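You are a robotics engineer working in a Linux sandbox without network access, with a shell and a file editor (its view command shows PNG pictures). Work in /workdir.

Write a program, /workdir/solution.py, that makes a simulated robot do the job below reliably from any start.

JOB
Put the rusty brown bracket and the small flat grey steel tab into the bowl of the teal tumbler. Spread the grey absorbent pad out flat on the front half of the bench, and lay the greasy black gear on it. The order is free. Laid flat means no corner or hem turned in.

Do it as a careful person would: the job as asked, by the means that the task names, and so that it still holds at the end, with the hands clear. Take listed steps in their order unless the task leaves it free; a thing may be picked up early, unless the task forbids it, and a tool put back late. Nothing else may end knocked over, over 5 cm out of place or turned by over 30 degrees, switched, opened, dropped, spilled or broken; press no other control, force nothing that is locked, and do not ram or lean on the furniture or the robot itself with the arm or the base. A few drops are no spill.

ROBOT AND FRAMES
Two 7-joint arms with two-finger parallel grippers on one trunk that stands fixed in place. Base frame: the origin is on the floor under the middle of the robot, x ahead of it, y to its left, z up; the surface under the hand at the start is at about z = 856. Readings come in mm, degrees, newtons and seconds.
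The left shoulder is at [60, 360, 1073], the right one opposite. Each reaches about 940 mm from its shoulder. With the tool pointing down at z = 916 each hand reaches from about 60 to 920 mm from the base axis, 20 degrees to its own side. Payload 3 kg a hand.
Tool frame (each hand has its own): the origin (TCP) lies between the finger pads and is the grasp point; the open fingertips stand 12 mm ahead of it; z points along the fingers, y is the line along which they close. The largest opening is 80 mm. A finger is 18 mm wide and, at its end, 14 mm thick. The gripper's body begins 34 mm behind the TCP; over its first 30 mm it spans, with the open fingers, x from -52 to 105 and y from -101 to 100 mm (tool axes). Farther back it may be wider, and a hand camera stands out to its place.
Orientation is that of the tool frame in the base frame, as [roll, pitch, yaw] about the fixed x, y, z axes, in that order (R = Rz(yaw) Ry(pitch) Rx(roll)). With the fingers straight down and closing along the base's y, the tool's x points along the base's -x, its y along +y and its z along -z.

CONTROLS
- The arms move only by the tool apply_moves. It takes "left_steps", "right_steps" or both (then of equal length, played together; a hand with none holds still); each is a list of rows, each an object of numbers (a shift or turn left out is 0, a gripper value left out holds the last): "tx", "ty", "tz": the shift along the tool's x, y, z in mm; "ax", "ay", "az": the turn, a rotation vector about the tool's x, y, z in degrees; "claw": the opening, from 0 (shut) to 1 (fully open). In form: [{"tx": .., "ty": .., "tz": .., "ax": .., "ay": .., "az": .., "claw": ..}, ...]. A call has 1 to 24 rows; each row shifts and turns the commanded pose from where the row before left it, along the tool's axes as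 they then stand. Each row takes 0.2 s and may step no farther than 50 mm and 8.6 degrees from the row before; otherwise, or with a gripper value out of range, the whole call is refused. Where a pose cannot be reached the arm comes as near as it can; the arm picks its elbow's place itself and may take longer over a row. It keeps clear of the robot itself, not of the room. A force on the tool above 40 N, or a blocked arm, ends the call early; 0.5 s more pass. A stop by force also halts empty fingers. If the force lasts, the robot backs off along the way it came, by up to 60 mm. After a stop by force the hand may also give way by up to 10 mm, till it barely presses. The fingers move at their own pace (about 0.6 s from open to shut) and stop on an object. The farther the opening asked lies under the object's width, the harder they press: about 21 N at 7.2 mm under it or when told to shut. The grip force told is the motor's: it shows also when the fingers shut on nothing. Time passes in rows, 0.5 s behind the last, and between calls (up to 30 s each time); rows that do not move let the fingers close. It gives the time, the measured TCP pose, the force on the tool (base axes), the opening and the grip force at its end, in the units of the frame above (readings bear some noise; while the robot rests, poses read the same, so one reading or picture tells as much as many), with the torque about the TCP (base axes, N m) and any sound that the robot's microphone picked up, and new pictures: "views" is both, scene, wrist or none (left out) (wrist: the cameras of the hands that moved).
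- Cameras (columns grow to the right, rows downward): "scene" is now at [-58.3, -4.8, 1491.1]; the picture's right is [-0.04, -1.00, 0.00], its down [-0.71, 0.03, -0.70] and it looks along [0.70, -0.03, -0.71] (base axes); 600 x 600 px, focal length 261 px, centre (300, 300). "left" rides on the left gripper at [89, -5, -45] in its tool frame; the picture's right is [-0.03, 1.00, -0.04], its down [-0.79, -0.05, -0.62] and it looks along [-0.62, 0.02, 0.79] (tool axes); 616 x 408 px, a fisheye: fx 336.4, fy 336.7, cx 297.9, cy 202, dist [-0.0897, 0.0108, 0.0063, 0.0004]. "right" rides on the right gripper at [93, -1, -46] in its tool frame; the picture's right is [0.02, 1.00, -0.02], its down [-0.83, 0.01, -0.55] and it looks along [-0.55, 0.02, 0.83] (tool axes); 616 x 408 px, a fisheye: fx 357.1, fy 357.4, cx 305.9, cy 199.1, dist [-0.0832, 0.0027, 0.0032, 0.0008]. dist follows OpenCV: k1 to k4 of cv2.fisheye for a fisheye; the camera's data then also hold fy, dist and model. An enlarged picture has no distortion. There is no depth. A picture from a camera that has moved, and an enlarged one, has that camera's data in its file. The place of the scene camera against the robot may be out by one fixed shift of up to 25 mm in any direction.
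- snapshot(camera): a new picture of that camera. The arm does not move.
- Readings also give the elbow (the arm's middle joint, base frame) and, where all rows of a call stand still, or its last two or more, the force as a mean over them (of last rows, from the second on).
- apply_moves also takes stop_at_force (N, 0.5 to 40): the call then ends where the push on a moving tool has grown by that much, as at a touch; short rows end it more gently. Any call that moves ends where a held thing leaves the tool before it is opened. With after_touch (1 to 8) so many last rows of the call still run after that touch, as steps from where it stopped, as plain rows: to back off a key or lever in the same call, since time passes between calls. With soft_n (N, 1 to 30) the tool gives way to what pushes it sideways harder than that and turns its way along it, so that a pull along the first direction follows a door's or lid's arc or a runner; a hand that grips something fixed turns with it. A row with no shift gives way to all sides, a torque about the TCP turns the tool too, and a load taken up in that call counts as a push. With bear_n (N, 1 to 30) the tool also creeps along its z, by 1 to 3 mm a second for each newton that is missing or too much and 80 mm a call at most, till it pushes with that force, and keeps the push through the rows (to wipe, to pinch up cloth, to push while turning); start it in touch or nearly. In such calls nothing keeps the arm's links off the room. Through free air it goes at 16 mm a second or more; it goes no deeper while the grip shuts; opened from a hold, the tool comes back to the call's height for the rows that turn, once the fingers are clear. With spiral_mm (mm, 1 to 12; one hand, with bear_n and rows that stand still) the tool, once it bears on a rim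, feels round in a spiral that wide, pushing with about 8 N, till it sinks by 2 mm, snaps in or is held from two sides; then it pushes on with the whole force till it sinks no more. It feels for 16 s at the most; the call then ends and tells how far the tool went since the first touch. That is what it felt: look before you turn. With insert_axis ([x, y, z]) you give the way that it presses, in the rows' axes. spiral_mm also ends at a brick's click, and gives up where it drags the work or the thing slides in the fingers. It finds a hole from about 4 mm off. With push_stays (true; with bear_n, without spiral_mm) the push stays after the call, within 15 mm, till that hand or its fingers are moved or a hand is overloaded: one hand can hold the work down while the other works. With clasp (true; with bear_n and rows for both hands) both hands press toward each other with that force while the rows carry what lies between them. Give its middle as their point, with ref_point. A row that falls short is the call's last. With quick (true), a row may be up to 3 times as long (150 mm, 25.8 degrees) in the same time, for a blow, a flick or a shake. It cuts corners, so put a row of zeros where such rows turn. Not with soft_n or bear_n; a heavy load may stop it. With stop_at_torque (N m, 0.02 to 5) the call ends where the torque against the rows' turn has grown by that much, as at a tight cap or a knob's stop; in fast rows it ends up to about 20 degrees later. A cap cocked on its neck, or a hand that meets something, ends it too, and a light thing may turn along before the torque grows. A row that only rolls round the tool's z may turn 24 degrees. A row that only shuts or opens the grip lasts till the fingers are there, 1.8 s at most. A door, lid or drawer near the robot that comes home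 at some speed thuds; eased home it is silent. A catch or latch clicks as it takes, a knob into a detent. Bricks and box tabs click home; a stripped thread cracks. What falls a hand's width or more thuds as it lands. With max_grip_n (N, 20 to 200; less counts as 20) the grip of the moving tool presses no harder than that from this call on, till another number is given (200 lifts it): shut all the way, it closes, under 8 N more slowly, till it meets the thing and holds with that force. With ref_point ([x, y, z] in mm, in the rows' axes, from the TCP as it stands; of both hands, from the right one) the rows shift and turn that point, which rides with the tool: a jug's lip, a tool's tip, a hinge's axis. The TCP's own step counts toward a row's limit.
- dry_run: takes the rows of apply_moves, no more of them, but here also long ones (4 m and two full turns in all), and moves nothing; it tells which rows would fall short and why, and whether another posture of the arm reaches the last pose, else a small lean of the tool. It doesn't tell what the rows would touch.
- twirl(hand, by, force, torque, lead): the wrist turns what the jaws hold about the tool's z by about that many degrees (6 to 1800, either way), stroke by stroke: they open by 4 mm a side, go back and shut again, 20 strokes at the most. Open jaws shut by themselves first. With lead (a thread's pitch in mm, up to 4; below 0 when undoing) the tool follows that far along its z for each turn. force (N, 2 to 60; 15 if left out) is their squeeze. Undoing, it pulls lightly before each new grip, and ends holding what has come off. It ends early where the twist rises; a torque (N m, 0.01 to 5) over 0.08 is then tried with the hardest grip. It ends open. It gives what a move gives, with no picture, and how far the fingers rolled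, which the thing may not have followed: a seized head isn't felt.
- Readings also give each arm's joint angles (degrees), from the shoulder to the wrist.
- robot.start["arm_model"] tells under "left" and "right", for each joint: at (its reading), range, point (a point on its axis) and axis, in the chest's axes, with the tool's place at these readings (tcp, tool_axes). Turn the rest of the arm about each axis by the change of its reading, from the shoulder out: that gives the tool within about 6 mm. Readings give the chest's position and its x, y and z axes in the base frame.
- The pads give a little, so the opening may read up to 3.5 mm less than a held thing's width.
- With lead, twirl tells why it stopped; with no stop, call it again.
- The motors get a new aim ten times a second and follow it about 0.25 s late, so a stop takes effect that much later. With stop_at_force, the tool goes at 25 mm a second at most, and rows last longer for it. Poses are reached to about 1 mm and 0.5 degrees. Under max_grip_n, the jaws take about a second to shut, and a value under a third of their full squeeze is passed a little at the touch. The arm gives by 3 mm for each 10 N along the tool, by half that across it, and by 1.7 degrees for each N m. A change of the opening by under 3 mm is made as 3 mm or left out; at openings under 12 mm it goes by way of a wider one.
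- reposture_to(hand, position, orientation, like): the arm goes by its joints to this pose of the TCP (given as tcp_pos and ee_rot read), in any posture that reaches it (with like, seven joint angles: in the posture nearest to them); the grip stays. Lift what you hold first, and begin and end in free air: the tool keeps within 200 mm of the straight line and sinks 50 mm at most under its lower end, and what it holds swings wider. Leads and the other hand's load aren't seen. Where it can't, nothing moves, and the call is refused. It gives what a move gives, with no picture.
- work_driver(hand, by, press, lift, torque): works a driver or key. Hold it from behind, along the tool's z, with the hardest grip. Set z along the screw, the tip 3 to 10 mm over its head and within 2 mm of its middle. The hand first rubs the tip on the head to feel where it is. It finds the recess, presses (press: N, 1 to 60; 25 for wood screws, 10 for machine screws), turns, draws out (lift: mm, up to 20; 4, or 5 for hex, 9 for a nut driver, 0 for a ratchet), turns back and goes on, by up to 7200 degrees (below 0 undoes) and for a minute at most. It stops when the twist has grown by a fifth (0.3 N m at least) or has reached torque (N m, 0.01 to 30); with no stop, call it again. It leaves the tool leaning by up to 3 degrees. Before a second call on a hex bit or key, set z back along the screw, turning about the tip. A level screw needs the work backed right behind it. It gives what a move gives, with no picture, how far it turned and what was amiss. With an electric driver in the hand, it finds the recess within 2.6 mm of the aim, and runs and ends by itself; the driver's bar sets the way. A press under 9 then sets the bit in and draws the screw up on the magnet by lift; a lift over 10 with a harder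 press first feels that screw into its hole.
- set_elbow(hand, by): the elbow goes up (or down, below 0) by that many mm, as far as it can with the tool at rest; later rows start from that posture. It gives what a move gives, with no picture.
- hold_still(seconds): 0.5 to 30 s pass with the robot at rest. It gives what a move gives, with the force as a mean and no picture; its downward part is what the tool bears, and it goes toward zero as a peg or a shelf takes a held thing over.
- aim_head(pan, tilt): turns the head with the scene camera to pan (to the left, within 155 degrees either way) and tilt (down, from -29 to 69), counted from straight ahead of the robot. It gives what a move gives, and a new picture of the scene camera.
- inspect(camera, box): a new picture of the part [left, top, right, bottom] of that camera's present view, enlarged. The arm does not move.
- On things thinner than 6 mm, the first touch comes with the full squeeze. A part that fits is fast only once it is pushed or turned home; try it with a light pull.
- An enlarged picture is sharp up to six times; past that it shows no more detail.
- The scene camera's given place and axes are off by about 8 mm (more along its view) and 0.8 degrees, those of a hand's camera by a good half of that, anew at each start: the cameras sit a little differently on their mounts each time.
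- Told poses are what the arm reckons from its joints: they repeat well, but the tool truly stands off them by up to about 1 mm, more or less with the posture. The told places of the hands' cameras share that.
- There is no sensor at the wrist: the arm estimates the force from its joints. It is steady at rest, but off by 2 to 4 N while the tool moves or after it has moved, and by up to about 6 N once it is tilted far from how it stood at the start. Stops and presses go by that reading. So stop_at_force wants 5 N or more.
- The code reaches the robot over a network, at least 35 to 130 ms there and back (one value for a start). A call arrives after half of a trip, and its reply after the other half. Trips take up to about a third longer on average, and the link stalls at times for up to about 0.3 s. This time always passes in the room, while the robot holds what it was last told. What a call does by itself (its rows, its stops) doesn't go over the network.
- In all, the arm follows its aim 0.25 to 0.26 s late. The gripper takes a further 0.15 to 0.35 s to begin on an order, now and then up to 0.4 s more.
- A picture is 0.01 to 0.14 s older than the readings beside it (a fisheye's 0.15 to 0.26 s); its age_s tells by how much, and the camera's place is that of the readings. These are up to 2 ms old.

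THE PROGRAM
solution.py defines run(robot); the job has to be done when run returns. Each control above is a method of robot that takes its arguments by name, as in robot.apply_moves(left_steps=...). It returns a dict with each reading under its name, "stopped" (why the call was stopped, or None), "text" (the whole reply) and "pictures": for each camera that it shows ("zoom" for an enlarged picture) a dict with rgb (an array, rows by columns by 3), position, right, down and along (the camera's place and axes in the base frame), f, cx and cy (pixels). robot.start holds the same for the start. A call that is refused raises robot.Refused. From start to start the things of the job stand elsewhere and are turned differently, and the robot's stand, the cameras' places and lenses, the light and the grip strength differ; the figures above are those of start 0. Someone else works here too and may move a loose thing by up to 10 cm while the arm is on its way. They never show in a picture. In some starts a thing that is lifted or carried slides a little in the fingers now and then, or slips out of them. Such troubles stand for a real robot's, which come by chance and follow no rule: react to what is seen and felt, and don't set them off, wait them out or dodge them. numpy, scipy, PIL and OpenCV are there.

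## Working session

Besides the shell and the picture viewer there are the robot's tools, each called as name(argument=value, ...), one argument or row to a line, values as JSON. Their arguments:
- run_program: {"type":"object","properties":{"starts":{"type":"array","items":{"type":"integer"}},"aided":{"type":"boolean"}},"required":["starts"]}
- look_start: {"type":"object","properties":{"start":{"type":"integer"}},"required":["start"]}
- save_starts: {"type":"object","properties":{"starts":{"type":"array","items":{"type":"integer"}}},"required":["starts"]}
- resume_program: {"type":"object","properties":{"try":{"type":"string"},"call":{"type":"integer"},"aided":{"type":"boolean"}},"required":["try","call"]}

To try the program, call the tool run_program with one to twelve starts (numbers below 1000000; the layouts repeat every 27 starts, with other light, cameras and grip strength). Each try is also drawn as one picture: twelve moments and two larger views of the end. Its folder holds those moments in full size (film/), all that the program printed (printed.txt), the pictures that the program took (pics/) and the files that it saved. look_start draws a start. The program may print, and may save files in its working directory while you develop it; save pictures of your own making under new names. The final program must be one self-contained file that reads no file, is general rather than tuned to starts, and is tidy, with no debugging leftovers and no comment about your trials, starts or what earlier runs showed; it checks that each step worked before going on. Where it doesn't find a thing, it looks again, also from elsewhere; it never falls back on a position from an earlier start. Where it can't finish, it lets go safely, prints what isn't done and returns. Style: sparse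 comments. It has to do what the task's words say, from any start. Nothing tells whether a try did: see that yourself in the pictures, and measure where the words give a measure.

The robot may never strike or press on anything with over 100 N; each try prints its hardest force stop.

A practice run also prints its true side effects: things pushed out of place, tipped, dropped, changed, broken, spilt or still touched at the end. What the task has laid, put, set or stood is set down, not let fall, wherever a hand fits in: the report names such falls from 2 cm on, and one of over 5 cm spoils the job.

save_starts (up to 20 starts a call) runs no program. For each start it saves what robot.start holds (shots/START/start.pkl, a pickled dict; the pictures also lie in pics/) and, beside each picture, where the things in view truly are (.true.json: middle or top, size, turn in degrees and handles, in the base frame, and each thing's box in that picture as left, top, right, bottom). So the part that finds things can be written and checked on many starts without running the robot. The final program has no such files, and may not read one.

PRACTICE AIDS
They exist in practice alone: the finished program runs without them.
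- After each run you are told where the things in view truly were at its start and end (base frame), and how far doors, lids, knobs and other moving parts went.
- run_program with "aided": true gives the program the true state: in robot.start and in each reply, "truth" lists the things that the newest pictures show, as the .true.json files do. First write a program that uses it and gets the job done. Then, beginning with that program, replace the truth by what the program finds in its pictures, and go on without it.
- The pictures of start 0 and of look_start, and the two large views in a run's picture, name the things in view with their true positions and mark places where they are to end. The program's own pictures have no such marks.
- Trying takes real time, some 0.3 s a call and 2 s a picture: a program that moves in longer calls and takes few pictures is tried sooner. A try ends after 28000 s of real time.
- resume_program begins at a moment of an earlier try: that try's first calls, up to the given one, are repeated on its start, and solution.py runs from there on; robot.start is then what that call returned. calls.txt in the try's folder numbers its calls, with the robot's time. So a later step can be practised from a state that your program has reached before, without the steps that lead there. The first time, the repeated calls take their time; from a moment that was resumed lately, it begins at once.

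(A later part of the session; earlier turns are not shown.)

```bash
cd /workdir && cat dev/src/65_scout.py; cat dev/build.sh dev/deploy.sh; grep -c slipped runs/0{49,50,51}_*/printed.txt; cat runs/051_start5019/printed.txt
```

```text
def tips_at(hand, point, yaw, lean):
    """The pose that has the fingertips over the point, with their lowest edge at its height."""
    pose = hand.arm.pose(point, yaw, lean)
    return shifted(pose, UP * 9 * abs(np.sin(np.radians(lean))) - FINGERTIP * tool_axes(pose)[:, 2])


def effort(hand, pose):
    stretch = abs(apart(pose, hand.arm.shoulder) - 550) / 10
    return stretch + max(0, hand.arm.twist(pose) - 70) / 2 + 35 * hand.parked


def cheapest_first(options):
    return [option[1:] for option in sorted(options, key=lambda option: option[0])]


def ways_down(hand, load, spot):
    """Ways that set the load on the spot and leave it, the least turn of the hand first."""
    height, lean = load.stance
    for swing in sorted(range(-160, 181, 20), key=abs):
        pose = hand.arm.pose(spot, hand.yaw + swing, lean)
        pose = at_height(shifted(pose, -tool_axes(pose) @ load.middle), spot[2] + height)
        yield [at_height(pose, hand.room.z + CARRY), pose, hand.hover(pose)]


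def ways_into_bowl(hand, load):
    """Ways that bring the load down in the near half of the bowl, the best first.

    The shelf leaves no room for an upright hand, so it leans in with its camera outside the rim.
    """
    room, facing = hand.room, hand.arm.facing(hand.room.bowl)
    inside = [room.parts[name].origin for name in BULK if room.in_bowl(name)]
    options = []
    for lean, side, share, radius in itertools.product(
            range(16, 57, 5), (38, -38, 25, -25, 55, -55, 10, -10), (1, 0.65, 0.3, 0), (60, 68, 76, 84)):
        spot = room.bowl - heading(facing + side) * radius
        pose = hand.arm.pose(spot, facing + side * share, lean)
        if load:
            pose = shifted(pose, -tool_axes(pose) @ load.middle)
        crowding = sum(max(0, 64 - apart(spot, other)) for other in inside) if load else 0
        options.append((lean + abs(abs(side) - 38) + radius / 4 - 2 * share + 4 * crowding, pose))
    return (bowl_way(room, pose, load) for pose, in cheapest_first(options))


def lean_in_bowl(hand, load):
    """How far the hand has to lean to bring the load into the bowl; infinite if it cannot."""
    return next((way[-1][4] for way in ways_into_bowl(hand, load)
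                 if hand.leeway(way[::-1], load.width + RELEASE, load.name, True) > hand.PLAN_GAP), np.inf)


# ---------------------------------------------------------------- looking about

class Scout:
    """Takes the pictures and keeps the room up to date."""

    CAMERA_IN_TOOL, LINE_OF_SIGHT = np.array([91, 0, -45]), np.array([-0.45, 0, 0.89])

    def __init__(self, robot):
        self.robot, self.readings = robot, dict(robot.start)
        self.casts = {camera: colour_cast(picture['rgb'])
                      for camera, picture in robot.start['pictures'].items()}
        self.mount_errors, self.references, self.doubted = {}, [], {}
        self.room = self.find_workplace()
        left, right = self.hands = [Hand(name, robot, self.readings, self.room) for name in HANDS]
        left.other, right.other = right, left

    def view(self, camera, reply):
        view = View(reply['pictures'][camera], self.casts[camera], camera)
        view.correct(self.mount_errors.get(camera, np.zeros(6)))
        if camera in HANDS:
            tcp, angles, opening = (self.readings[f'{camera}_{what}']
                                    for what in ('tcp_pos', 'ee_rot', 'gripper_width'))
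            view.hide_gripper(tcp, Rotation.from_euler('xyz', angles, degrees=True).as_matrix(), opening)
        return view

    def find_workplace(self):
        views = [self.view(camera, self.robot.start) for camera in self.casts]
        bowl = find_bowl(views, BENCH_ROUGH_Z)
        for pan in (0, 45, -45, 90, -90):
            if bowl is None:
                views.append(self.view('scene', self.robot.aim_head(pan=pan, tilt=45)))
                bowl = find_bowl(views, BENCH_ROUGH_Z)
        if bowl is None:
            raise Trouble('the tumbler is nowhere to be seen')
        bench = find_bench(views, bowl, np.arange(-70, 71, 2), 48, 4)
        return Room(bench, bench.world([*BOWL_ON_BENCH, 0]))

    def glance(self, hand):
        hand.play([{}], views='wrist')
        return self.view(hand.name, self.readings)

    def look(self, hand):
        hand.set_opening(FULL_OPENING)
        view = self.glance(hand)
        if self.references and sum(other.camera == hand.name for other in self.references) < 3:
            self.references.append(view)
            self.mount_errors = calibrate(self.references, self.room.bench, 12)[0]
        return view

    def measure(self, views):
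        """Calibrates the hand cameras, and with them finds the bench, the bowl and the jug exactly."""
        room = self.room
        for search in (20, 5):
            self.mount_errors, room.bench.origin[2] = calibrate(views, room.bench, search)
        bowl = find_bowl(views, room.z)
        if bowl is None:
            raise Trouble('the bowl is not where it seemed to be')
        room.bowl = bowl
        room.bench = find_bench(views, bowl, room.bench.yaw + np.arange(-5, 5.1, 0.5), 24, 2)
        jug = find_jug(views, room.bench)
        if jug:
            room.jug = jug, [JUG]
        room.doubt, self.references = 0, list(views)

    def look_at(self, target, distance, swing, lean):
        """A hand camera's view of the target, from as near to the asked direction as is free."""
        options = []
        for hand, more_swing, more_lean, scale in itertools.product(
                self.hands, range(-100, 101, 25), (0, 15, -15, 30), (1, 0.8, 1.25)):
            angles = self.room.bench.yaw + swing + more_swing, lean + more_lean
            offset = self.CAMERA_IN_TOOL + self.LINE_OF_SIGHT * distance * scale
            pose = hand.arm.pose(target - tool_axes([0, 0, 0, *angles]) @ offset, *angles)
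            cost = abs(more_swing) + 2 * abs(more_lean) + 100 * abs(scale - 1)
            if pose[2] > self.room.z + HOVER:
                options.append((cost + effort(hand, pose), hand, pose))
        for hand, pose in cheapest_first(options):
            if hand.leeway([pose], FULL_OPENING) > hand.TRAVEL_GAP and hand.travel(pose):
                return self.look(hand)
        raise Trouble('no hand can get a view of that place')

    def sweep(self, v, swing=0):
        """Three views of one end of the bench."""
        sights = (170, 380, -50, 0), (330, 520, 0, 20), (170, 380, 50, -15)
        return [self.look_at(self.room.bench.world([u, v, 0]), distance, swing + side, lean)
                for u, distance, side, lean in sights]

    def survey(self):
        for swing in (0, 25, -25):
            try:
                views = self.sweep(-280, swing) + self.sweep(280, swing)
                self.measure(views)
                break
            except Trouble as trouble:
                print(f'Setback (survey): {trouble}.')
        else:
            raise Trouble('the bench and the tumbler cannot be made out')
        for name in ('pad', 'bracket', 'gear', 'tab'):
            self.note(name, views, self.room.bench.world([BENCH_DEPTH / 2, 0, 0]), BENCH_LENGTH)

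    def note(self, name, views, spot, reach, expected=None):
        """Looks for a thing in these views, within reach of a spot, and records what it finds."""
        part = find_thing(name, views, self.room, spot, reach, expected)
        if part:
            self.room.parts[name] = part
        return part

    def confirm(self, name, hand):
        """The part as seen from just over it, or None if it has to be looked for anew.

        A place that has been found anew after such a doubt stands even if this view fails again.
        """
        part, doubted = self.room.parts[name], self.doubted.pop(name, None)
        seen = self.note(name, [self.look(hand)], part.origin, 14, part)
        if seen or (doubted and apart(doubted.origin, part.origin) < 6):
            return seen or part
        self.doubted[name] = part
        self.room.lose(name, part.origin)
        return None

    def look_closely(self, name, spot, swing=0):
        distance = 380 if name == 'pad' else 260
        views = [self.look_at(spot, distance, swing + side, -5) for side in (-40, 40)]
        self.room.lose(name, spot)
        return self.note(name, views, spot, 180)

    def look_into_bowl(self, hand):
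        """A view from a hand that is over the bowl, with its camera as far over the rim as it gets."""
        pose = hand.pose
        for rise, advance in ((40, 25), (55, 0), (15, 20), (45, -20)):
            higher = shifted(pose, rise * UP + advance * heading(pose[3]))
            way_out = at_height(bowl_way(self.room, higher, None)[0], higher[2])
            if hand.leeway([pose, higher, way_out], FULL_OPENING, from_here=True) > hand.PLAN_GAP:
                hand.go(higher, 20, 12)
                break
        return self.look(hand)

    def search_bowl(self, name):
        """Looks into the bowl from several sides, since the rim hides a strip from each."""
        tried = []
        for hand in sorted(self.hands, key=lambda hand: hand.parked):
            for gate, over, _ in ways_into_bowl(hand, None):
                if all(abs(wrap(over[3] - yaw)) > 30 for yaw in tried) and hand.begin([gate, over], FULL_OPENING):
                    tried.append(over[3])
                    hand.go(over, 30, 12)
                    part = find_in_bowl(name, self.look_into_bowl(hand), self.room)
                    if part:
                        return part
        return None

    def locate(self, name):
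        """The thing's place. If that is not known, looks where it was last, then everywhere."""
        room = self.room
        if not room.parts.get(name) and apart(room.last_seen.get(name, room.bowl), room.bowl) > BOWL_RADIUS:
            self.look_closely(name, room.last_seen[name])
        if not room.parts.get(name) and name in ('bracket', 'tab'):
            room.parts[name] = self.search_bowl(name)
        for swing, v in itertools.product((25, -25), (280, -280)):
            if not room.parts.get(name):
                self.note(name, self.sweep(v, swing), room.bench.world([BENCH_DEPTH / 2, v, 0]), 450)
        if not room.parts.get(name):
            raise DeadEnd(f'the {name} is nowhere to be seen')
        return room.parts[name]


#!/bin/sh
cat /workdir/dev/src/*.py > /workdir/dev/sol.py
#!/bin/sh
# usage: deploy.sh truth|log|final
cd /workdir/dev; ./build.sh
case $1 in
 truth) (cat sol.py; echo; echo "USE_TRUTH = True"; cat harness.py) > ../solution.py;;
 log) (cat sol.py; echo; echo "USE_TRUTH = False"; cat harness.py) > ../solution.py;;
 final) cp sol.py ../solution.py;;
esac
python -m py_compile ../solution.py; rm -rf ../__pycache__
runs/049_start4024/printed.txt:4
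runs/049_start5001/printed.txt:4
runs/049_start5002/printed.txt:1
runs/049_start5003/printed.txt:3
runs/050_start5004/printed.txt:0
runs/050_start5005/printed.txt:0
runs/050_start5006/printed.txt:0
runs/050_start5007/printed.txt:0
runs/050_start5008/printed.txt:1
runs/050_start5009/printed.txt:3
runs/050_start5010/printed.txt:1
runs/050_start5011/printed.txt:1
runs/050_start5012/printed.txt:0
runs/050_start5013/printed.txt:0
runs/050_start5014/printed.txt:0
runs/050_start5015/printed.txt:0
runs/051_start5016/printed.txt:1
runs/051_start5017/printed.txt:0
runs/051_start5018/printed.txt:0
runs/051_start5019/printed.txt:0
runs/051_start5020/printed.txt:1
runs/051_start5021/printed.txt:0
runs/051_start5022/printed.txt:0
runs/051_start5023/printed.txt:0
runs/051_start5024/printed.txt:0
runs/051_start5025/printed.txt:0
runs/051_start5026/printed.txt:0
runs/051_start5027/printed.txt:0
Setback (tab in the bowl): the tab is nowhere to be seen.
The job is done.
```

```bash
cd /workdir && cat dev/src/30_room.py dev/src/70_job.py
```

```text
# ---------------------------------------------------------------- the workplace

def bowl_pixels(view, bench_z):
    """The yellow patch that sits on a teal body, or None."""
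    teal = view.teal()
    best, best_share = None, 0.15
    for pixels in blobs(view.yellow(), 400):
        middle = view.on_level((pixels.min(0) + pixels.max(0)) / 2, bench_z + BOWL_FILL)
        under = Frame(middle).grid((-150, 150), (-150, 150), 10, 50 - BOWL_FILL)
        values, seen = view.sample(teal, under)
        if (values * seen).mean() > best_share:
            best, best_share = pixels, (values * seen).mean()
    return best


def find_bowl(views, bench_z):
    """The bowl's axis at bench level: the rays along its outline graze a cylinder."""
    heights = np.arange(BOWL_FOOT, BOWL_RIM, 3) + bench_z
    crossings, guesses = [], []
    for view in views:
        pixels = bowl_pixels(view, bench_z)
        if pixels is None:
            continue
        hull = cv2.convexHull(pixels.astype(np.int32))[:, 0]
        free = cv2.erode(view.clear.astype(np.uint8), np.ones((7, 7), np.uint8), borderValue=0)
        hull = hull[free[hull[:, 1], hull[:, 0]] > 0]
        crossings.append(np.stack([view.on_level(hull, z)[:, :2] for z in heights], 1))
        guesses.append(view.on_level((pixels.min(0) + pixels.max(0)) / 2, heights.mean())[:2])
    if sum(map(len, crossings)) < 12:
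        return None
    crossings = np.concatenate(crossings)

    def misses(centre):
        return np.linalg.norm(crossings - centre, axis=2).min(1) - BOWL_RADIUS

    centre = np.median(guesses, 0)
    for tolerance in (20, 3):
        centre = least_squares(misses, centre, loss='cauchy', f_scale=tolerance).x
    return np.array([*centre, bench_z]) if np.median(np.abs(misses(centre))) < 30 else None


def edge_score(views, bench, reach, step):
    """How well the top's outline fits, for each shift of the bench along u and along v."""
    shifts = np.arange(-reach, reach + step, step)
    across = np.arange(-reach - step, reach + 2 * step, step)
    scores = np.zeros((2, len(shifts)))
    edges = [(0, u, np.arange(-BENCH_LENGTH / 2, BENCH_LENGTH / 2, 4)) for u in (0, BENCH_DEPTH)]
    edges += [(1, v, np.arange(0, BENCH_DEPTH, 4)) for v in (-BENCH_LENGTH / 2, BENCH_LENGTH / 2)]
    for view, (axis, place, along) in itertools.product(views, edges):
        points = np.zeros((len(across), len(along), 3))
        points[..., axis], points[..., 1 - axis] = place + across[:, None], along
        values, seen = view.sample(view.rgb, bench.world(points))
        values = np.log(values + 10)
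        change = np.clip(values[2:] - values[:-2], -0.25, 0.25) * (seen[2:] & seen[:-2])[..., None]
        pieces = np.median(change.reshape(len(shifts), -1, 25, 3), 2)
        scores[axis] += np.linalg.norm(pieces, axis=2).sum(1)
    return shifts, cv2.GaussianBlur(scores, (5, 1), 0.8)


def fit_bench(views, guesses, reach, step):
    best, best_score = None, -1
    for guess in guesses:
        shifts, scores = edge_score(views, guess, reach, step)
        if scores.max(1).sum() > best_score:
            best_score = scores.max(1).sum()
            best = Frame(guess.world([*shifts[scores.argmax(1)], 0]), guess.yaw)
    return best


def find_bench(views, bowl, yaws, reach, step):
    """Searches for the top's edges round the tumbler, which is bolted to it."""
    guesses = [Frame(bowl - turn(yaw) @ [*BOWL_ON_BENCH, 0], yaw) for yaw in yaws]
    return fit_bench(views, guesses, reach, step)


def matched_stains(first, second, bench, search):
    """Pixels at which two views show the same stains of the bench top."""
    step, half = 1.5, 16
    grid = bench.grid((0, BENCH_DEPTH), (-BENCH_LENGTH / 2, BENCH_LENGTH / 2), step)
    textures, usable = [], True
    for view, margin in ((first, half), (second, half + search)):
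        values, seen = view.sample(np.log(view.grey + 10), grid)
        textures.append(np.clip(values - cv2.GaussianBlur(values, (0, 0), 4), -0.08, 0.08))
        seen &= np.linalg.norm(grid - view.position, axis=2) < 680
        usable &= cv2.erode(seen.astype(np.uint8), np.ones((2 * margin + 1,) * 2), borderValue=0) > 0
    here, there = [], []
    for row, column in np.argwhere(usable[::20, ::20]) * 20:
        patch, window = (texture[row - m:row + m + 1, column - m:column + m + 1]
                         for texture, m in zip(textures, (half, half + search)))
        likeness = cv2.matchTemplate(window, patch, cv2.TM_CCOEFF_NORMED)
        _, best, _, place = cv2.minMaxLoc(cv2.resize(likeness, None, fx=5, fy=5, interpolation=cv2.INTER_CUBIC))
        if best > 0.65:
            here.append(grid[row, column])
            there.append(here[-1] + bench.axes[:, :2] @ ((np.array(place[::-1]) - 2) / 5 - search) * step)
    return first.project(np.reshape(here, (-1, 3))), second.project(np.reshape(there, (-1, 3)))


def calibrate(views, bench, search):
    """The hand cameras' mounting errors and the bench's height that make all views agree on its top."""
    pairs = [(a, b, *matched_stains(a, b, bench, search)) for a, b in itertools.combinations(views, 2)]
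    if sum(len(pair[2]) for pair in pairs) < 30:
        raise Trouble('the views of the bench cannot be matched')

    def unpack(x):
        return dict(zip(HANDS, x[:12].reshape(2, 6) * MOUNT_PLAY)), BENCH_ROUGH_Z + 8 * x[12]

    def misses(x):
        errors, z = unpack(x)
        for view in views:
            view.correct(errors[view.camera])
        gaps = [(a.on_level(here, z) - b.on_level(there, z))[:, :2].ravel() for a, b, here, there in pairs]
        gaps = np.concatenate(gaps)
        return np.r_[np.sign(gaps) * np.sqrt(np.log1p(gaps ** 2)), x]

    fit = least_squares(misses, np.zeros(13))
    misses(fit.x)
    return unpack(fit.x)


def find_jug(views, bench):
    """The frame at the foot of the jug's purple label, with x pointing into the jug; or None."""
    sights = [(view, view.purple(), view.clear) for view in views]
    patches = [(len(pixels), view.on_level(pixels.mean(0), bench.origin[2] + 75) - 75 * UP)
               for view, purple, clear in sights for pixels in blobs(purple & clear, 300)]
    for _, spot in sorted(patches, key=lambda patch: -patch[0]):
        if on_bench(bench, spot):
            match = silhouette_match(sights, spot, 150)
            place, score = climb(lambda x: match(Frame([*x[:2], spot[2]], x[2]).world([box_corners(*JUG_LABEL)])),
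                                 (*spot[:2], bench.yaw), (20, 20, 20))
            if score > 0.6:
                return Frame([*place[:2], spot[2]], place[2])
    return None


# ---------------------------------------------------------------- the job

# A way to hold a part that lies on a certain face: the fingertips' place and the tool's turns in
# the part's frame, the width held, the opening on approach, and a cost.
Hold = namedtuple('Hold', 'name face tips yaws width opening cost')
HOLDS = [
    Hold('tab', 'flat', (15, 0, 0), [0], 30, 54, 0),
    Hold('tab', 'flat', (-15, 0, 0), [180], 30, 54, 0),
    Hold('gear', 'flat', (0, 0, 15), range(0, 360, 20), 32, 60, 0),
    Hold('bracket', 'leg', (0, -18, 15), [0, 180], 4, 36, 0),
    Hold('bracket', 'leg', (0, -18, 15), [-20, 20, 160, 200], 4, 40, 60),
    Hold('bracket', 'leg', (0, -17, 6), [90, 270], 50, 76, 100),
    Hold('bracket', 'end', (6, -18, 26), [0, 180], 4, 30, 0),
    Hold('bracket', 'end', (-18, 6, 26), [90, 270], 4, 30, 0),
    Hold('bracket', 'edges', (0, 0, 8), [90, 270], 50, 76, 0),
]

# Where the shut fingertips can bear on a part to slide it.
BEARING_POINTS = {
    ('tab', 'flat'): list(itertools.product((0, 20, -20), (0, 10, -10), [3])),
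    ('gear', 'flat'): [(0, 0, 28)],
    ('bracket', 'leg'): [(0, 6, 4), (15, 6, 4), (-15, 6, 4), (0, -18, 40)],
    ('bracket', 'end'): [(-16, -16, 50)],
    ('bracket', 'edges'): [(0, 0, 31), (14, 0, 31), (-14, 0, 31)],
}
LOAD_REACH = {'tab': 43, 'gear': 42, 'bracket': 52}

# A part in the fingers. Reach is the radius of a ball round the fingertips that holds it, middle
# its centre in the tool frame, and stance the tool's height and lean while it rests on the bench.
Load = namedtuple('Load', 'name width opening reach middle stance')

PAD_GOAL_U, PAD_HEM = 155, 7
BARE_BENCH = 1.2  # fingertips that touch down below this height have no part under them


class Job:
    def __init__(self, robot):
        self.scout = Scout(robot)
        self.room, self.hands = self.scout.room, self.scout.hands
        self.scout.survey()

    # ------------------------------------------------------------ choosing

    def plan_grasp(self, hand, hold, part, yaw, lean):
        pose = tips_at(hand, part.world(hold.tips), part.yaw + yaw, lean)
        middle = (part.origin + UP * BULK[hold.name][1] / 2 - pose[:3]) @ tool_axes(pose)
        stance = pose[2] - self.room.z, lean
        return pose, Load(hold.name, hold.width, hold.opening, LOAD_REACH[hold.name], middle, stance)

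    def hands_for_bowl(self, name):
        """The hands that get the part deepest into the bowl: those that need to lean least."""
        hold = next(hold for hold in HOLDS if hold.name == name)
        leans = [lean_in_bowl(hand, self.plan_grasp(hand, hold, Part(self.room.bowl), 0, 0)[1])
                 for hand in self.hands]
        return [hand for hand, lean in zip(self.hands, leans) if lean <= max(min(leans), 30)]

    def can_deliver(self, hand, load):
        if load.name != 'gear':
            return lean_in_bowl(hand, load) < np.inf
        return not self.pad_is_in_front() or any(
            hand.leeway(way[::-1], load.opening, 'gear') > hand.PLAN_GAP
            for way in ways_down(hand, load, self.room.parts['pad'].origin))

    def grasps(self, name, part, hands):
        """The ways in which these hands can take the part without touching anything else."""
        options, hopeless = [], set()
        for hand, hold in itertools.product(hands, HOLDS):
            if (hold.name, hold.face) == (name, part.face):
                for yaw, lean in itertools.product(hold.yaws, [0] if name == 'tab' else [0, 12, 22, 30, -12]):
                    pose, load = self.plan_grasp(hand, hold, part, yaw, lean)
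                    options.append((hold.cost + 2 * abs(lean) + effort(hand, pose), hand, pose, load))
        for hand, pose, load in cheapest_first(options):
            if hand in hopeless or hand.leeway([pose, hand.hover(pose)], load.opening, name) < hand.PLAN_GAP:
                continue
            if self.can_deliver(hand, load):
                yield hand, pose, load
            else:
                hopeless.add(hand)

    def in_way_of_pad(self, point, radius):
        pad, bench = self.room.parts.get('pad'), self.room.bench
        if not pad:
            return False
        sides = bench.local(pad.corners())[:, 1]
        return sides.min() - radius < bench.local(point)[1] < sides.max() + radius

    def free_spots(self, name, near):
        """Places on the bench's front half that are away from the other things, the nearest first."""
        others = [part for other, part in self.room.parts.items() if part and other != name]
        spots = [spot for spot in self.room.bench.grid((80, 241), (-480, 481), 40).reshape(-1, 3)
                 if all(apart(spot, other.origin) > 100 + other.size.max() / 2 for other in others)]
        return sorted(spots, key=lambda spot: apart(spot, near))

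    # ------------------------------------------------------------ handling

    def slide(self, name, part, hand, pose, spot):
        self.room.lose(name, part.origin)
        hand.bear_on(pose)
        if hand.pose[2] < tips_at(hand, part.origin + UP * BARE_BENCH, *pose[3:])[2]:
            raise Trouble(f'the {name} is not under the fingertips')
        self.room.lose(name, spot)
        hand.drag(spot - part.origin)

    def slide_clear(self, name, part, takers):
        """Draws the part under the fingertips to where one of the takers has room to grasp it."""
        options = []
        for hand, yaw, lean, point in itertools.product(
                self.hands, np.arange(0, 360, 15) + self.room.bench.yaw, (0, 12, 22, 35, -12, -30, -45),
                BEARING_POINTS[name, part.face]):
            pose = tips_at(hand, part.world(point) + heading(yaw) * 8 * np.sign(lean), yaw, lean)
            options.append((abs(lean) + 3 * np.hypot(*point[:2]) + effort(hand, pose), hand, pose))
        clear = ((hand, pose) for hand, pose in cheapest_first(options)
                 if hand.leeway([pose, hand.hover(pose)], 0, name) > hand.PLAN_GAP)
        within_reach = list(itertools.islice(clear, 30))
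        for spot in self.free_spots(name, part.origin)[:60]:
            moved = Part(spot, part.yaw, face=part.face)
            if apart(spot, part.origin) < 60 or not any(self.grasps(name, moved, takers)):
                continue
            for hand, pose in within_reach:
                if hand.begin_drag(pose, spot - part.origin, name):
                    if self.scout.confirm(name, hand):
                        self.slide(name, part, hand, pose, spot)
                    return
        self.room.lose(name, part.origin)
        raise DeadEnd(f'no hand can get at the {name}')

    def approach(self, name, hands):
        """Brings a hand over the part and checks its place from there. None if it is in the bowl."""
        for _ in range(6):
            part = self.scout.locate(name)
            if self.room.in_bowl(name):
                return None
            for hand, pose, load in self.grasps(name, part, hands):
                if hand.begin([hand.hover(pose), pose], load.opening, name):
                    break
            else:
                self.slide_clear(name, part, hands)
                continue
            seen = self.scout.confirm(name, hand)
            if not seen:
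                continue
            pose = np.r_[seen.world(part.local(pose[:3])), pose[3] + wrap(seen.yaw - part.yaw), pose[4]]
            if hand.leeway([hand.hover(pose), pose], load.opening, name, from_here=True) > hand.WORK_GAP:
                return hand, pose, load
        raise Trouble(f'the place of the {name} stayed uncertain')

    def pick(self, name, hands):
        """Returns the hand that holds the part, or None if it turns out to be in the bowl."""
        grasp = self.approach(name, hands)
        if not grasp:
            return None
        hand, pose, load = grasp
        self.room.lose(name, pose)
        hand.set_opening(load.opening)
        hand.go(hand.hover(pose), 20, 2)
        if name == 'tab':
            hand.touch(pose)
        elif hand.lower(pose, 6) and hand.pose[2] > pose[2] + 6:
            raise Trouble('the fingers met something on the way down')
        hand.grip(load)
        hand.go(backed_off(hand.pose, self.room.z + CARRY), 12)
        return hand

    def set_down(self, hand, spots):
        """Sets the load down on the first of these spots that the hand can get to."""
        load = hand.load
        for spot in spots:
            for above, down, away in ways_down(hand, load, spot):
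                if hand.begin([above, down, away], load.opening, load.name):
                    self.room.lose(load.name, spot)
                    hand.touch(down, 16)
                    hand.set_opening(load.opening)
                    hand.withdraw()
                    return
        raise Trouble(f'the hand cannot bring the {load.name} to its place')

    def set_aside(self, hand):
        spots = self.free_spots(hand.load.name, hand.pose)
        self.set_down(hand, [spot for spot in spots if not self.in_way_of_pad(spot, 70)][:30])

    def let_go_safely(self):
        for hand in self.hands:
            try:
                hand.withdraw()
                if hand.load:
                    self.set_aside(hand)
            except Trouble as trouble:
                print(f'While letting go: {trouble}.')

    # ------------------------------------------------------------ the steps

    def put_into_bowl(self, name):
        hand = self.pick(name, self.hands_for_bowl(name))
        if not hand:
            return
        opening = hand.load.width + RELEASE
        for gate, over, inside in ways_into_bowl(hand, hand.load):
            if hand.begin([gate, over, inside], opening, name, in_bowl=True):
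                break
        else:
            raise Trouble('there is no clear way into the bowl')
        hand.go(over, 20, 12)
        hand.lower(shifted(inside, -UP * 3), 22)
        if hand.pose[2] > self.room.z + BOWL_RIM + 8:
            raise Trouble('the hand met something over the bowl')
        spot = np.r_[(hand.pose[:3] + hand.axes @ hand.load.middle)[:2], self.room.z + BOWL_FILL]
        hand.set_opening(opening)
        self.room.parts[name] = Part(spot)
        hand.go(over, 20, 12)
        if not (find_in_bowl(name, self.scout.look_into_bowl(hand), self.room) or self.scout.search_bowl(name)):
            self.room.lose(name, gate)
            raise Trouble(f'the {name} does not show in the bowl')

    def bear_on_hem(self, hand, pose, hem):
        """Sets the fingertips on the hem, and looks once more from above if it does not show beside them."""
        for rechecked in (False, True):
            if not hem_shows(self.scout.look(hand), self.room, hem):
                raise Trouble('the pad is no longer where it was')
            hand.bear_on(pose)
            if rechecked or hem_shows(self.scout.glance(hand), self.room, hem):
                return
            hand.withdraw()

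    def draw_pad_forward(self, pad):
        """Draws the pad by its leading hem, so that it trails out flat."""
        room, bench = self.room, self.room.bench
        shift = heading(bench.yaw) * (PAD_GOAL_U - bench.local(pad.origin)[0])
        inward = bearing(-shift) + wrap(pad.yaw - bench.yaw, 90)
        hem = Frame(pad.origin + heading(inward) * ((pad.corners() - pad.origin) @ heading(inward)).min(), inward)
        options = []
        for hand, lean, swing, aside in itertools.product(
                self.hands, (0, 12, 22, -12), range(-60, 61, 15), (0, 20, -20)):
            pose = tips_at(hand, hem.world([PAD_HEM, aside, 2]), bench.yaw + swing, lean)
            options.append((2 * abs(lean) + abs(swing) / 2 + 2 * abs(aside) + effort(hand, pose), hand, pose))
        room.lose('pad', pad.origin)
        for hand, pose in cheapest_first(options):
            if hand.begin_drag(pose, shift, 'pad'):
                break
        else:
            raise DeadEnd('no hand can draw the pad forward')
        self.bear_on_hem(hand, pose, hem)
        room.lose('pad', pad.origin + shift)
        hand.drag(shift)
        for _ in range(3):
            if hem_shows(self.scout.look(hand), room, Frame(hem.origin + shift, inward)):
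                break
            hand.set_opening(0)  # working the jaws sheds a pad that has caught on a finger

    def spread_pad(self):
        scout, room = self.scout, self.room
        pad = scout.locate('pad')
        way = room.bench.world([BENCH_DEPTH / 2, room.bench.local(pad.origin)[1], 0])
        views = [scout.look_at(way, 440, swing, -10) for swing in (-20, 20)]
        scout.note('pad', views, pad.origin, 150)
        scout.note('gear', views, way, 300)
        for name, (radius, _) in BULK.items():
            part = room.parts.get(name)
            if part and not room.in_bowl(name) and self.in_way_of_pad(part.origin, radius + 12):
                hand = self.pick(name, self.hands)
                if hand:
                    self.set_aside(hand)
                    scout.locate(name)
        self.draw_pad_forward(room.parts['pad'])
        scout.locate('pad')

    def lay_gear(self):
        if not self.pad_is_in_front():
            raise DeadEnd('the pad is not ready for the gear')
        middle = self.room.parts['pad'].origin
        self.set_down(self.pick('gear', self.hands), [middle + UP * 3])
        views = [self.scout.look_at(middle, 360, swing, -10) for swing in (-35, 35)]
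        for name in ('pad', 'gear'):
            self.room.lose(name, middle)
            self.scout.note(name, views, middle, 180)

    def pad_is_in_front(self):
        pad = self.room.parts.get('pad')
        return (bool(pad) and on_bench(self.room.bench, pad.corners()).all()
                and self.room.bench.local(pad.corners())[:, 0].max() < BENCH_DEPTH / 2)

    def gear_is_on_pad(self):
        pad, gear = self.room.parts.get('pad'), self.room.parts.get('gear')
        return bool(pad and gear) and np.all(np.abs(pad.local(gear.origin)[:2]) < pad.size / 2 - BULK['gear'][0])

    def persist(self, aim, step, is_done):
        for _ in range(7):
            if is_done():
                return
            try:
                step()
            except Trouble as trouble:
                print(f'Setback ({aim}): {trouble}.')
                self.let_go_safely()
                if isinstance(trouble, DeadEnd):
                    return

    def park(self):
        for hand in self.hands:
            hand.park()

    def work(self):
        """Does what it can, and returns what is left undone."""
        room = self.room
        steps = [
            ('bracket in the bowl', lambda: self.put_into_bowl('bracket'), lambda: room.in_bowl('bracket')),
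            ('tab in the bowl', lambda: self.put_into_bowl('tab'), lambda: room.in_bowl('tab')),
            ('pad on the front half', self.spread_pad, self.pad_is_in_front),
            ('gear on the pad', self.lay_gear, self.gear_is_on_pad),
            ('hands clear', self.park, lambda: all(hand.parked for hand in self.hands))]
        for step in steps * 2:
            self.persist(*step)
        undone = [aim for aim, _, is_done in steps if not is_done()]
        if room.parts.get('pad') and room.parts['pad'].face != 'flat':
            undone.append('pad flat, with no corner or hem turned in')
        return undone


def run(robot):
    try:
        undone = Job(robot).work()
    except Trouble as trouble:
        print(f'The job is not done: {trouble}.')
        return
    print(f"Not done: {', '.join(undone)}." if undone else 'The job is done.')
```

```bash
cd /workdir && cat dev/src/50_arm.py dev/src/60_motion.py
```

```text
# ---------------------------------------------------------------- arms and clearances

def tool_axes(pose):
    c, s = np.cos(np.radians(pose[4])), np.sin(np.radians(pose[4]))
    return turn(pose[3]) @ np.array([[-c, 0, s], [0, 1, 0], [-s, 0, -c]])


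def at_height(pose, z):
    return np.array([*pose[:2], z, *pose[3:]])


def shifted(pose, by):
    return pose + [*by, 0, 0]


def backed_off(pose, z):
    """The pose drawn back along the fingers, up to this height."""
    along = tool_axes(pose)[:, 2]
    return shifted(pose, along * (z - pose[2]) / along[2])


def steps_between(a, b, step):
    count = max(1, np.linalg.norm(b[:3] - a[:3]) / step, np.linalg.norm(b[3:] - a[3:]) / 7)
    return np.linspace(a, b, int(np.ceil(count)) + 1)[1:]


def steps_along(poses, step):
    return np.vstack([poses[0], *(steps_between(a, b, step) for a, b in zip(poses, poses[1:]))])


def balls(xs, ys, zs, radius):
    return np.array([(*centre, radius) for centre in itertools.product(xs, ys, zs)], float)


# The hand as balls (x, y, z, radius) in the tool frame.
PALM_BALLS = np.concatenate([
    balls([0], np.linspace(-84, 84, 15), [-54], 21),
    balls([-8, 8], np.linspace(-80, 80, 7), [-84, -110], 25),
    balls([-38], [-16, 16], [-58, -82], 20),
    balls([0], [-62, 0, 62], [-132], 40),
    balls([0], [0], [-140, -175, -210, -238], 50)])
CAMERA_BALLS = np.array([(44, 0, -98, 14), (62, 0, -87, 14), (78, 0, -76, 14), (99, 0, -62, 28.)])

Body = namedtuple('Body', 'links palm camera fingers')


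def finger_balls(opening):
    half = opening / 2
    return np.concatenate([balls([-3, 3], [-half - 7, half + 7], [4, -6], 8),
                           balls([0], [-half - 20, half + 20], [-22], 14)])


def box_distance(points, low, high):
    beyond = np.maximum(np.subtract(low, points), np.subtract(points, high))
    return np.linalg.norm(np.maximum(beyond, 0), axis=-1) + np.minimum(beyond.max(-1), 0)


def box_gap(spheres, frame, boxes):
    low, high = np.swapaxes(boxes, 0, 1)
    return (box_distance(frame.local(spheres[:, None, :3]), low, high) - spheres[:, 3:]).min()


def tube_gap(spheres, foot, radii, heights):
    offset = spheres[:, :3] - foot
    section = np.stack([np.hypot(offset[:, 0], offset[:, 1]), offset[:, 2]], -1)
    return (box_distance(section, *zip(radii, heights)) - spheres[:, 3]).min()


class Arm:
    """One arm's kinematics, to foresee where its links go while the tool follows a path."""

    STRAIGHT_ELBOW = 27

    def __init__(self, model, chest):
        self.at, self.limits = np.array(model['at']), np.array(model['range'])
        self.points, self.tcp = np.array(model['point']) + chest, np.array(model['tcp']) + chest
        self.axes = np.array(model['axis']) / np.linalg.norm(model['axis'], axis=1, keepdims=True)
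        self.tool = np.array(model['tool_axes']).T
        self.shoulder = self.points[0]
        self.easy = np.array([0, 10, 0, 95, 0, 75, self.limits[6].mean()])
        tcp, tool = self.chain(self.easy)[:2]
        self.easy_place, self.easy_roll = tcp - self.shoulder, bearing(-tool[:, 0])

    def facing(self, point):
        return bearing(point[:2] - self.shoulder[:2])

    def pose(self, point, yaw, lean=0):
        """The pose with its yaw counted the way round that the wrist can turn."""
        middle = self.facing(point) + self.easy_roll
        return np.array([*point, middle + wrap(yaw - middle), lean])

    def twist(self, pose):
        return abs(pose[3] - self.facing(pose) - self.easy_roll)

    def chain(self, joints):
        turns = Rotation.from_rotvec(self.axes * np.radians(joints - self.at)[:, None]).as_matrix()
        spin, shift, points, axes = np.eye(3), np.zeros(3), [], []
        for point, axis, local in zip(self.points, self.axes, turns):
            points.append(spin @ point + shift)
            axes.append(spin @ axis)
            spin = spin @ local
            shift = points[-1] - spin @ point
        return spin @ self.tcp + shift, spin @ self.tool, np.array(points), np.array(axes)

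    def solve(self, joints, pose, free):
        """The nearest joint angles for a nearby pose, or None where there are none."""
        wanted = tool_axes(pose)
        for _ in range(8):
            tcp, tool, points, axes = self.chain(joints)
            twist = wanted @ tool.T
            error = np.r_[(pose[:3] - tcp) / 1000, (twist - twist.T)[[2, 0, 1], [1, 2, 0]] / 2]
            if np.abs(error).max() < 5e-4:
                return joints
            jacobian = np.hstack([np.cross(axes, tcp - points) / 1000, axes]).T * free
            joints = joints + np.degrees(
                jacobian.T @ np.linalg.solve(jacobian @ jacobian.T + 1e-5 * np.eye(6), error))
        return None

    def follow(self, joints, poses, reserve=2, free=1):
        """The joint angles at each pose in turn; ends with None at the first one out of reach."""
        low, high = self.limits.T
        for pose in poses:
            joints = self.solve(joints, pose, free)
            if (joints is None or joints[3] < self.STRAIGHT_ELBOW + 2 * reserve
                    or np.minimum(joints - low, high - joints).min() < reserve):
                yield None
                return
            yield joints

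    def posture(self, pose):
        """Joint angles for the pose with the elbow at its highest, or None."""
        facing = self.facing(pose)
        joints = np.r_[facing * self.axes[0, 2], self.easy[1:]]
        start = np.r_[self.shoulder + turn(facing) @ self.easy_place, facing + self.easy_roll, 0]
        return list(self.follow(joints, np.linspace(start, pose, 5)[1:], free=np.arange(7) != 2))[-1]

    def body(self, joints, tips):
        tcp, tool, points, axes = self.chain(joints)
        shoulder, upper, elbow, wrist = points[[0, 2, 3, 4]]
        forearm = axes[4] * np.sign(axes[4] @ (elbow - wrist))
        links = [(*shoulder + (upper - shoulder) * t, 85) for t in (0.3, 0.65)]
        links += [(*elbow + axes[3] * side, 75) for side in (-50, 50)]
        links += [(*wrist + forearm * back, 68) for back in (200, 260, 320)]
        links += [(*wrist + forearm * back + axes[5] * side, 60)
                  for back in (0, 70, 140) for side in (back / 3 - 80, 0, 80 - back / 3)]
        return Body(np.array(links), *(np.column_stack([tcp + group[:, :3] @ tool.T, group[:, 3]])
                                       for group in (PALM_BALLS, CAMERA_BALLS, tips)))


class Room:
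    """Where things are, as last seen."""

    def __init__(self, bench, bowl):
        self.bench, self.bowl = bench, bowl
        self.doubt = 35
        self.jug = bench, [((330, -BENCH_LENGTH / 2, 0), (BENCH_DEPTH, -100, 280))]
        self.parts, self.last_seen = {}, {}

    @property
    def z(self):
        return self.bench.origin[2]

    def lose(self, name, spot):
        self.parts[name], self.last_seen[name] = None, np.array([*spot[:2], self.z])

    def in_bowl(self, name):
        return bool(self.parts.get(name)) and self.parts[name].origin[2] > self.z + BOWL_FOOT

    def grid_round(self, spot, reach, step):
        """A level grid over the bench, as far as it lies within reach of the spot."""
        middle = self.bench.local(spot)[:2]
        low, high = np.array(BENCH_TOP)[:, :2]
        ranges = zip(np.maximum(middle - reach, low - 30), np.minimum(middle + reach, high + 30))
        return self.bench.grid(*ranges, step)

    def unobstructed(self, view):
        clear = view.clear
        for frame, boxes in (self.jug, (self.bench, TUMBLER.values())):
            clear = clear & ~view.hits(frame.origin, frame.axes, boxes)
        return clear

    def gap(self, body, handled=None, in_bowl=False):
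        """The least clearance of an arm. In the bowl the palm may come down to the rim."""
        whole = np.concatenate(body)
        gaps = [box_gap(whole, self.bench, list(FURNITURE.values())), box_gap(whole, *self.jug),
                box_gap(np.concatenate(body[:3]), self.bench, [BENCH_TOP])]
        if in_bowl:
            gaps.append(tube_gap(np.concatenate([body.links, body.camera, body.fingers]), self.bowl,
                                 (BOWL_RADIUS - BOWL_WALL, BOWL_RADIUS), (0, BOWL_RIM)))
        else:
            gaps.append(tube_gap(whole, self.bowl, (-BOWL_RADIUS, BOWL_RADIUS), (125, BOWL_RIM)))
        for name, (radius, height) in BULK.items():
            if name != handled and self.parts.get(name):
                gaps.append(tube_gap(whole, self.parts[name].origin, (-radius, radius), (-50, height)))
        return min(gaps) - self.doubt


# ---------------------------------------------------------------- moving

class Hand:
    """Moves one arm along paths that are clear of the room."""

    TRAVEL_GAP, PLAN_GAP, WORK_GAP = 22, 7, 2

    def __init__(self, name, robot, readings, room):
        self.name, self.robot, self.readings, self.room = name, robot, readings, room
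        self.arm = Arm(readings['arm_model'][name], np.array(readings['chest position']))
        self.other = None
        self.parked = False
        self.load = None
        self.dead_ends = 0
        self.yaw = self.arm.pose(self.read('tcp_pos'), bearing(self.axes[:, 1]) - 90)[3]

    def read(self, what):
        return np.array(self.readings[f'{self.name}_{what}'], float)

    @property
    def axes(self):
        return Rotation.from_euler('xyz', self.read('ee_rot'), degrees=True).as_matrix()

    @property
    def pose(self):
        _, across, along = self.axes.T
        yaw = self.yaw + wrap(bearing(across) - 90 - self.yaw)
        return np.array([*self.read('tcp_pos'), yaw, bearing([-along[2], along @ heading(yaw)])])

    @property
    def opening(self):
        return float(self.read('gripper_width'))

    def body(self, joints=None):
        tips = finger_balls(self.opening)
        if self.load:
            tips = np.vstack([tips, (0, 0, FINGERTIP, self.load.reach)])
        return self.arm.body(self.read('joint angles') if joints is None else joints, tips)

    def call(self, control, **arguments):
        try:
            self.readings.update(control(**arguments))
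        except self.robot.Refused as refusal:
            raise Trouble(f'a move was refused: {refusal}') from refusal
        self.yaw, self.parked = self.pose[3], False
        stopped = self.readings['stopped']
        if self.load and not self.holds(self.load):
            self.grip(self.load, 'slipped out of')
        return stopped

    def play(self, rows, **options):
        return self.call(self.robot.apply_moves, **{f'{self.name}_steps': rows}, **options)

    def move(self, goal, step=45, **options):
        """Goes straight toward the goal; tells why it stopped early, if it did."""
        position, axes, rows = self.read('tcp_pos'), self.axes, []
        for pose in steps_between(self.pose, goal, step):
            spin = Rotation.from_matrix(axes.T @ tool_axes(pose)).as_rotvec(degrees=True)
            values = np.r_[(pose[:3] - position) @ axes, spin].tolist()
            rows.append(dict(zip(('tx', 'ty', 'tz', 'ax', 'ay', 'az'), values)))
            position, axes = pose[:3], tool_axes(pose)
        rows.append({})
        for first in range(0, len(rows), 24):
            stopped = self.play(rows[first:first + 24], **options)
            if stopped:
                return stopped
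        return None

    def go(self, goal, step=45, within=5):
        for _ in range(3):
            stopped = self.move(goal, min(step, 25) if self.load else step)
            if stopped:
                raise Trouble(stopped)
            if np.linalg.norm(self.pose - goal) < within:
                return
        raise Trouble(f'the {self.name} hand fell short of its aim')

    def lower(self, goal, slow):
        """Goes down toward the goal, slowly at the end; tells whether it felt something."""
        if self.pose[2] > goal[2] + slow + 3:
            self.move(shifted(goal, UP * slow), 5, stop_at_force=TOUCH_FORCE + 2)
        return bool(self.move(goal, 1.5, stop_at_force=TOUCH_FORCE))

    def touch(self, pose, within=7):
        """Feels for the surface that the fingertips or their load should meet at this pose."""
        if not self.lower(shifted(pose, -UP * 16), 16 + within) or self.pose[2] > pose[2] + within:
            raise Trouble('the hand did not touch down where expected')

    def set_opening(self, opening):
        self.load = None
        if abs(opening - self.opening) > 3:
            self.play([{'claw': float(opening / FULL_OPENING)}, {}, {}])

    def holds(self, load):
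        return max(load.width - 4, 1.5) < self.opening < load.width + 5 and self.read('gripper_force') > 6

    def grip(self, load, failure='was missed by'):
        self.load = None
        for _ in range(2):
            self.play([{'claw': 0}, {}, {}])
            if self.holds(load):
                self.load = load
                return
        self.room.lose(load.name, self.pose)
        if self.opening > 1.5 and self.pose[2] > self.room.z + load.stance[0] + 10:
            self.load = load._replace(width=self.opening)
            raise Trouble(f'the {load.name} has turned in the fingers')
        self.set_opening(load.opening)
        raise Trouble(f'the {load.name} {failure} the fingers')

    def bear_on(self, pose):
        self.set_opening(0)
        self.touch(pose)

    def drag(self, shift):
        """Draws along what lies under the fingertips; slowly, since they can catch on the bare bench."""
        downward = (-UP @ self.axes).tolist()
        stopped = self.move(shifted(self.pose, shift), 3, bear_n=TOUCH_FORCE, insert_axis=downward)
        if stopped:
            raise Trouble(stopped)
        self.withdraw()

    def hover(self, pose):
        return backed_off(pose, self.room.z + HOVER)

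    def leeway(self, poses, opening, handled=None, in_bowl=False, from_here=False):
        """The least clearance along a path of close work; below zero if it is out of reach."""
        joints = self.read('joint angles') if from_here else self.arm.posture(poses[0])
        if joints is None or max(map(self.arm.twist, poses)) > (160 if from_here else 145):
            return -np.inf
        least, tips = np.inf, finger_balls(opening)
        for joints in self.arm.follow(joints, steps_along(poses, 25), 2 if from_here else 5):
            if joints is None:
                return -np.inf
            least = min(least, self.room.gap(self.arm.body(joints, tips), handled, in_bowl))
            if least < 0:
                break
        return least

    def begin(self, poses, opening, handled=None, in_bowl=False):
        """Travels to the start of a path of close work if all of it is clear; tells whether it is."""
        if self.leeway(poses[::-1], opening, handled, in_bowl) < self.PLAN_GAP or not self.travel(poses[0]):
            return False
        if self.leeway(poses, opening, handled, in_bowl, from_here=True) < self.PLAN_GAP:
            self.raise_elbow(20)
        return self.leeway(poses, opening, handled, in_bowl, from_here=True) > self.WORK_GAP

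    def begin_drag(self, pose, shift, handled):
        end = shifted(pose, shift)
        return self.begin([self.hover(pose), pose, end, self.hover(end)], 0, handled)

    def route(self, goal):
        """The shortest of some ways to the goal that keeps clear of everything; may be empty."""
        start, joints, last = self.pose, self.read('joint angles'), self.arm.posture(goal)
        other = np.concatenate(self.other.body())

        def gap(angles):
            body = self.body(angles)
            own = np.concatenate(body)[:, None]
            between = np.linalg.norm(own[..., :3] - other[:, :3], axis=2) - own[..., 3] - other[:, 3]
            return min(self.room.gap(body, self.load and self.load.name), between.min() - 20)

        def is_clear(way):
            poses = steps_along(way, 25)
            if self.load and not on_bench(self.room.bench, way[1:-1, :3], 120).all():
                return False
            for i, angles in enumerate(self.arm.follow(joints, poses)):
                needed = min(self.TRAVEL_GAP, ends[0] + 2 * i, ends[1] + 2 * (len(poses) - 1 - i))
                if angles is None or gap(angles) < needed:
                    return False
            return True

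        if last is not None:
            ends = gap(joints) - 4, max(gap(last) - 10, 0)
            for way in detours(start, goal):
                if is_clear(way):
                    return list(way[1:])
        return []

    def find_way(self, goal):
        self.withdraw()
        way = self.route(goal)
        self.dead_ends = 0 if way else self.dead_ends + 1
        if self.dead_ends % 8 == 7:
            raise Trouble(f'the {self.name} arm finds no clear way')
        for pose in way:
            self.go(pose)
        if way:
            self.raise_elbow(150)
        return bool(way)

    def raise_elbow(self, tolerated):
        """Undoes the sideways drift that the elbow gathers along the way."""
        joints = self.arm.posture(self.pose)
        if joints is not None:
            to_top = self.arm.chain(joints)[2][3] - self.read('elbow')
            if np.linalg.norm(to_top) > tolerated:
                self.call(self.robot.set_elbow, hand=self.name, by=max(float(to_top[2]), 5))

    def travel(self, goal):
        """Goes there by a clear way, with the other arm parked; tells whether there was one."""
        self.other.park()
        return self.find_way(goal)

    def withdraw(self):
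        """Comes up from the bench, or up and back out of the bowl."""
        pose, room = self.pose, self.room
        if apart(pose, room.bowl) < BOWL_RADIUS + 40 and pose[2] > room.z + BOWL_FILL and pose[4] > 10:
            gate, over, _ = bowl_way(room, pose, self.load)
            if over[2] > pose[2] + 5:
                self.go(over, 20, 12)
            self.go(at_height(gate, max(gate[2], pose[2])), 30)
        elif pose[2] < room.z + (CARRY if self.load else HOVER) - 12:
            self.go(self.hover(pose), 20)

    def park(self):
        for angle in np.sign(self.arm.shoulder[1]) * np.array([20, 0, 45, -20, 70]):
            pose = self.arm.pose(self.arm.shoulder + heading(angle) * 320 + UP * 300, angle)
            if not self.parked and self.leeway([pose], FULL_OPENING) > self.PLAN_GAP:
                self.parked = self.find_way(pose)


def detours(start, goal):
    """The straight way, then ways over one or two scattered points, the shortest first."""
    scatter = np.random.default_rng(0)
    ways = [np.array([start, goal])]
    for count, spread in itertools.product((1, 2), np.linspace(20, 160, 90)):
        between = start + (goal - start) * np.sort(scatter.random((count, 5)), 0)
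        between[:, :3] += scatter.normal(0, spread, (count, 3))
        between[:, 2] = np.maximum(between[:, 2], min(start[2], goal[2]))
        ways.append(np.vstack([start, between, goal]))
    return sorted(ways, key=lambda way: np.linalg.norm(np.diff(way, axis=0), axis=1).sum() + 30 * len(way))


def bowl_way(room, pose, load):
    """Three poses: before the bowl, over it, and down in it with the palm at the rim.

    The first is over open bench, far from the top's edges and off the tumbler's buttons.
    """
    crossing = at_height(pose, room.z + BOWL_RIM + (load.reach + 8 if load else 45))
    gate = np.r_[room.bench.world([*BEFORE_BOWL, 0])[:2], crossing[2:]]
    over = shifted(crossing, -15 * heading(pose[3]))
    palm_edge = tool_axes(pose) @ [14.5, 0, -34]
    return [gate, over, at_height(pose, room.z + BOWL_RIM - palm_edge[2])]
```

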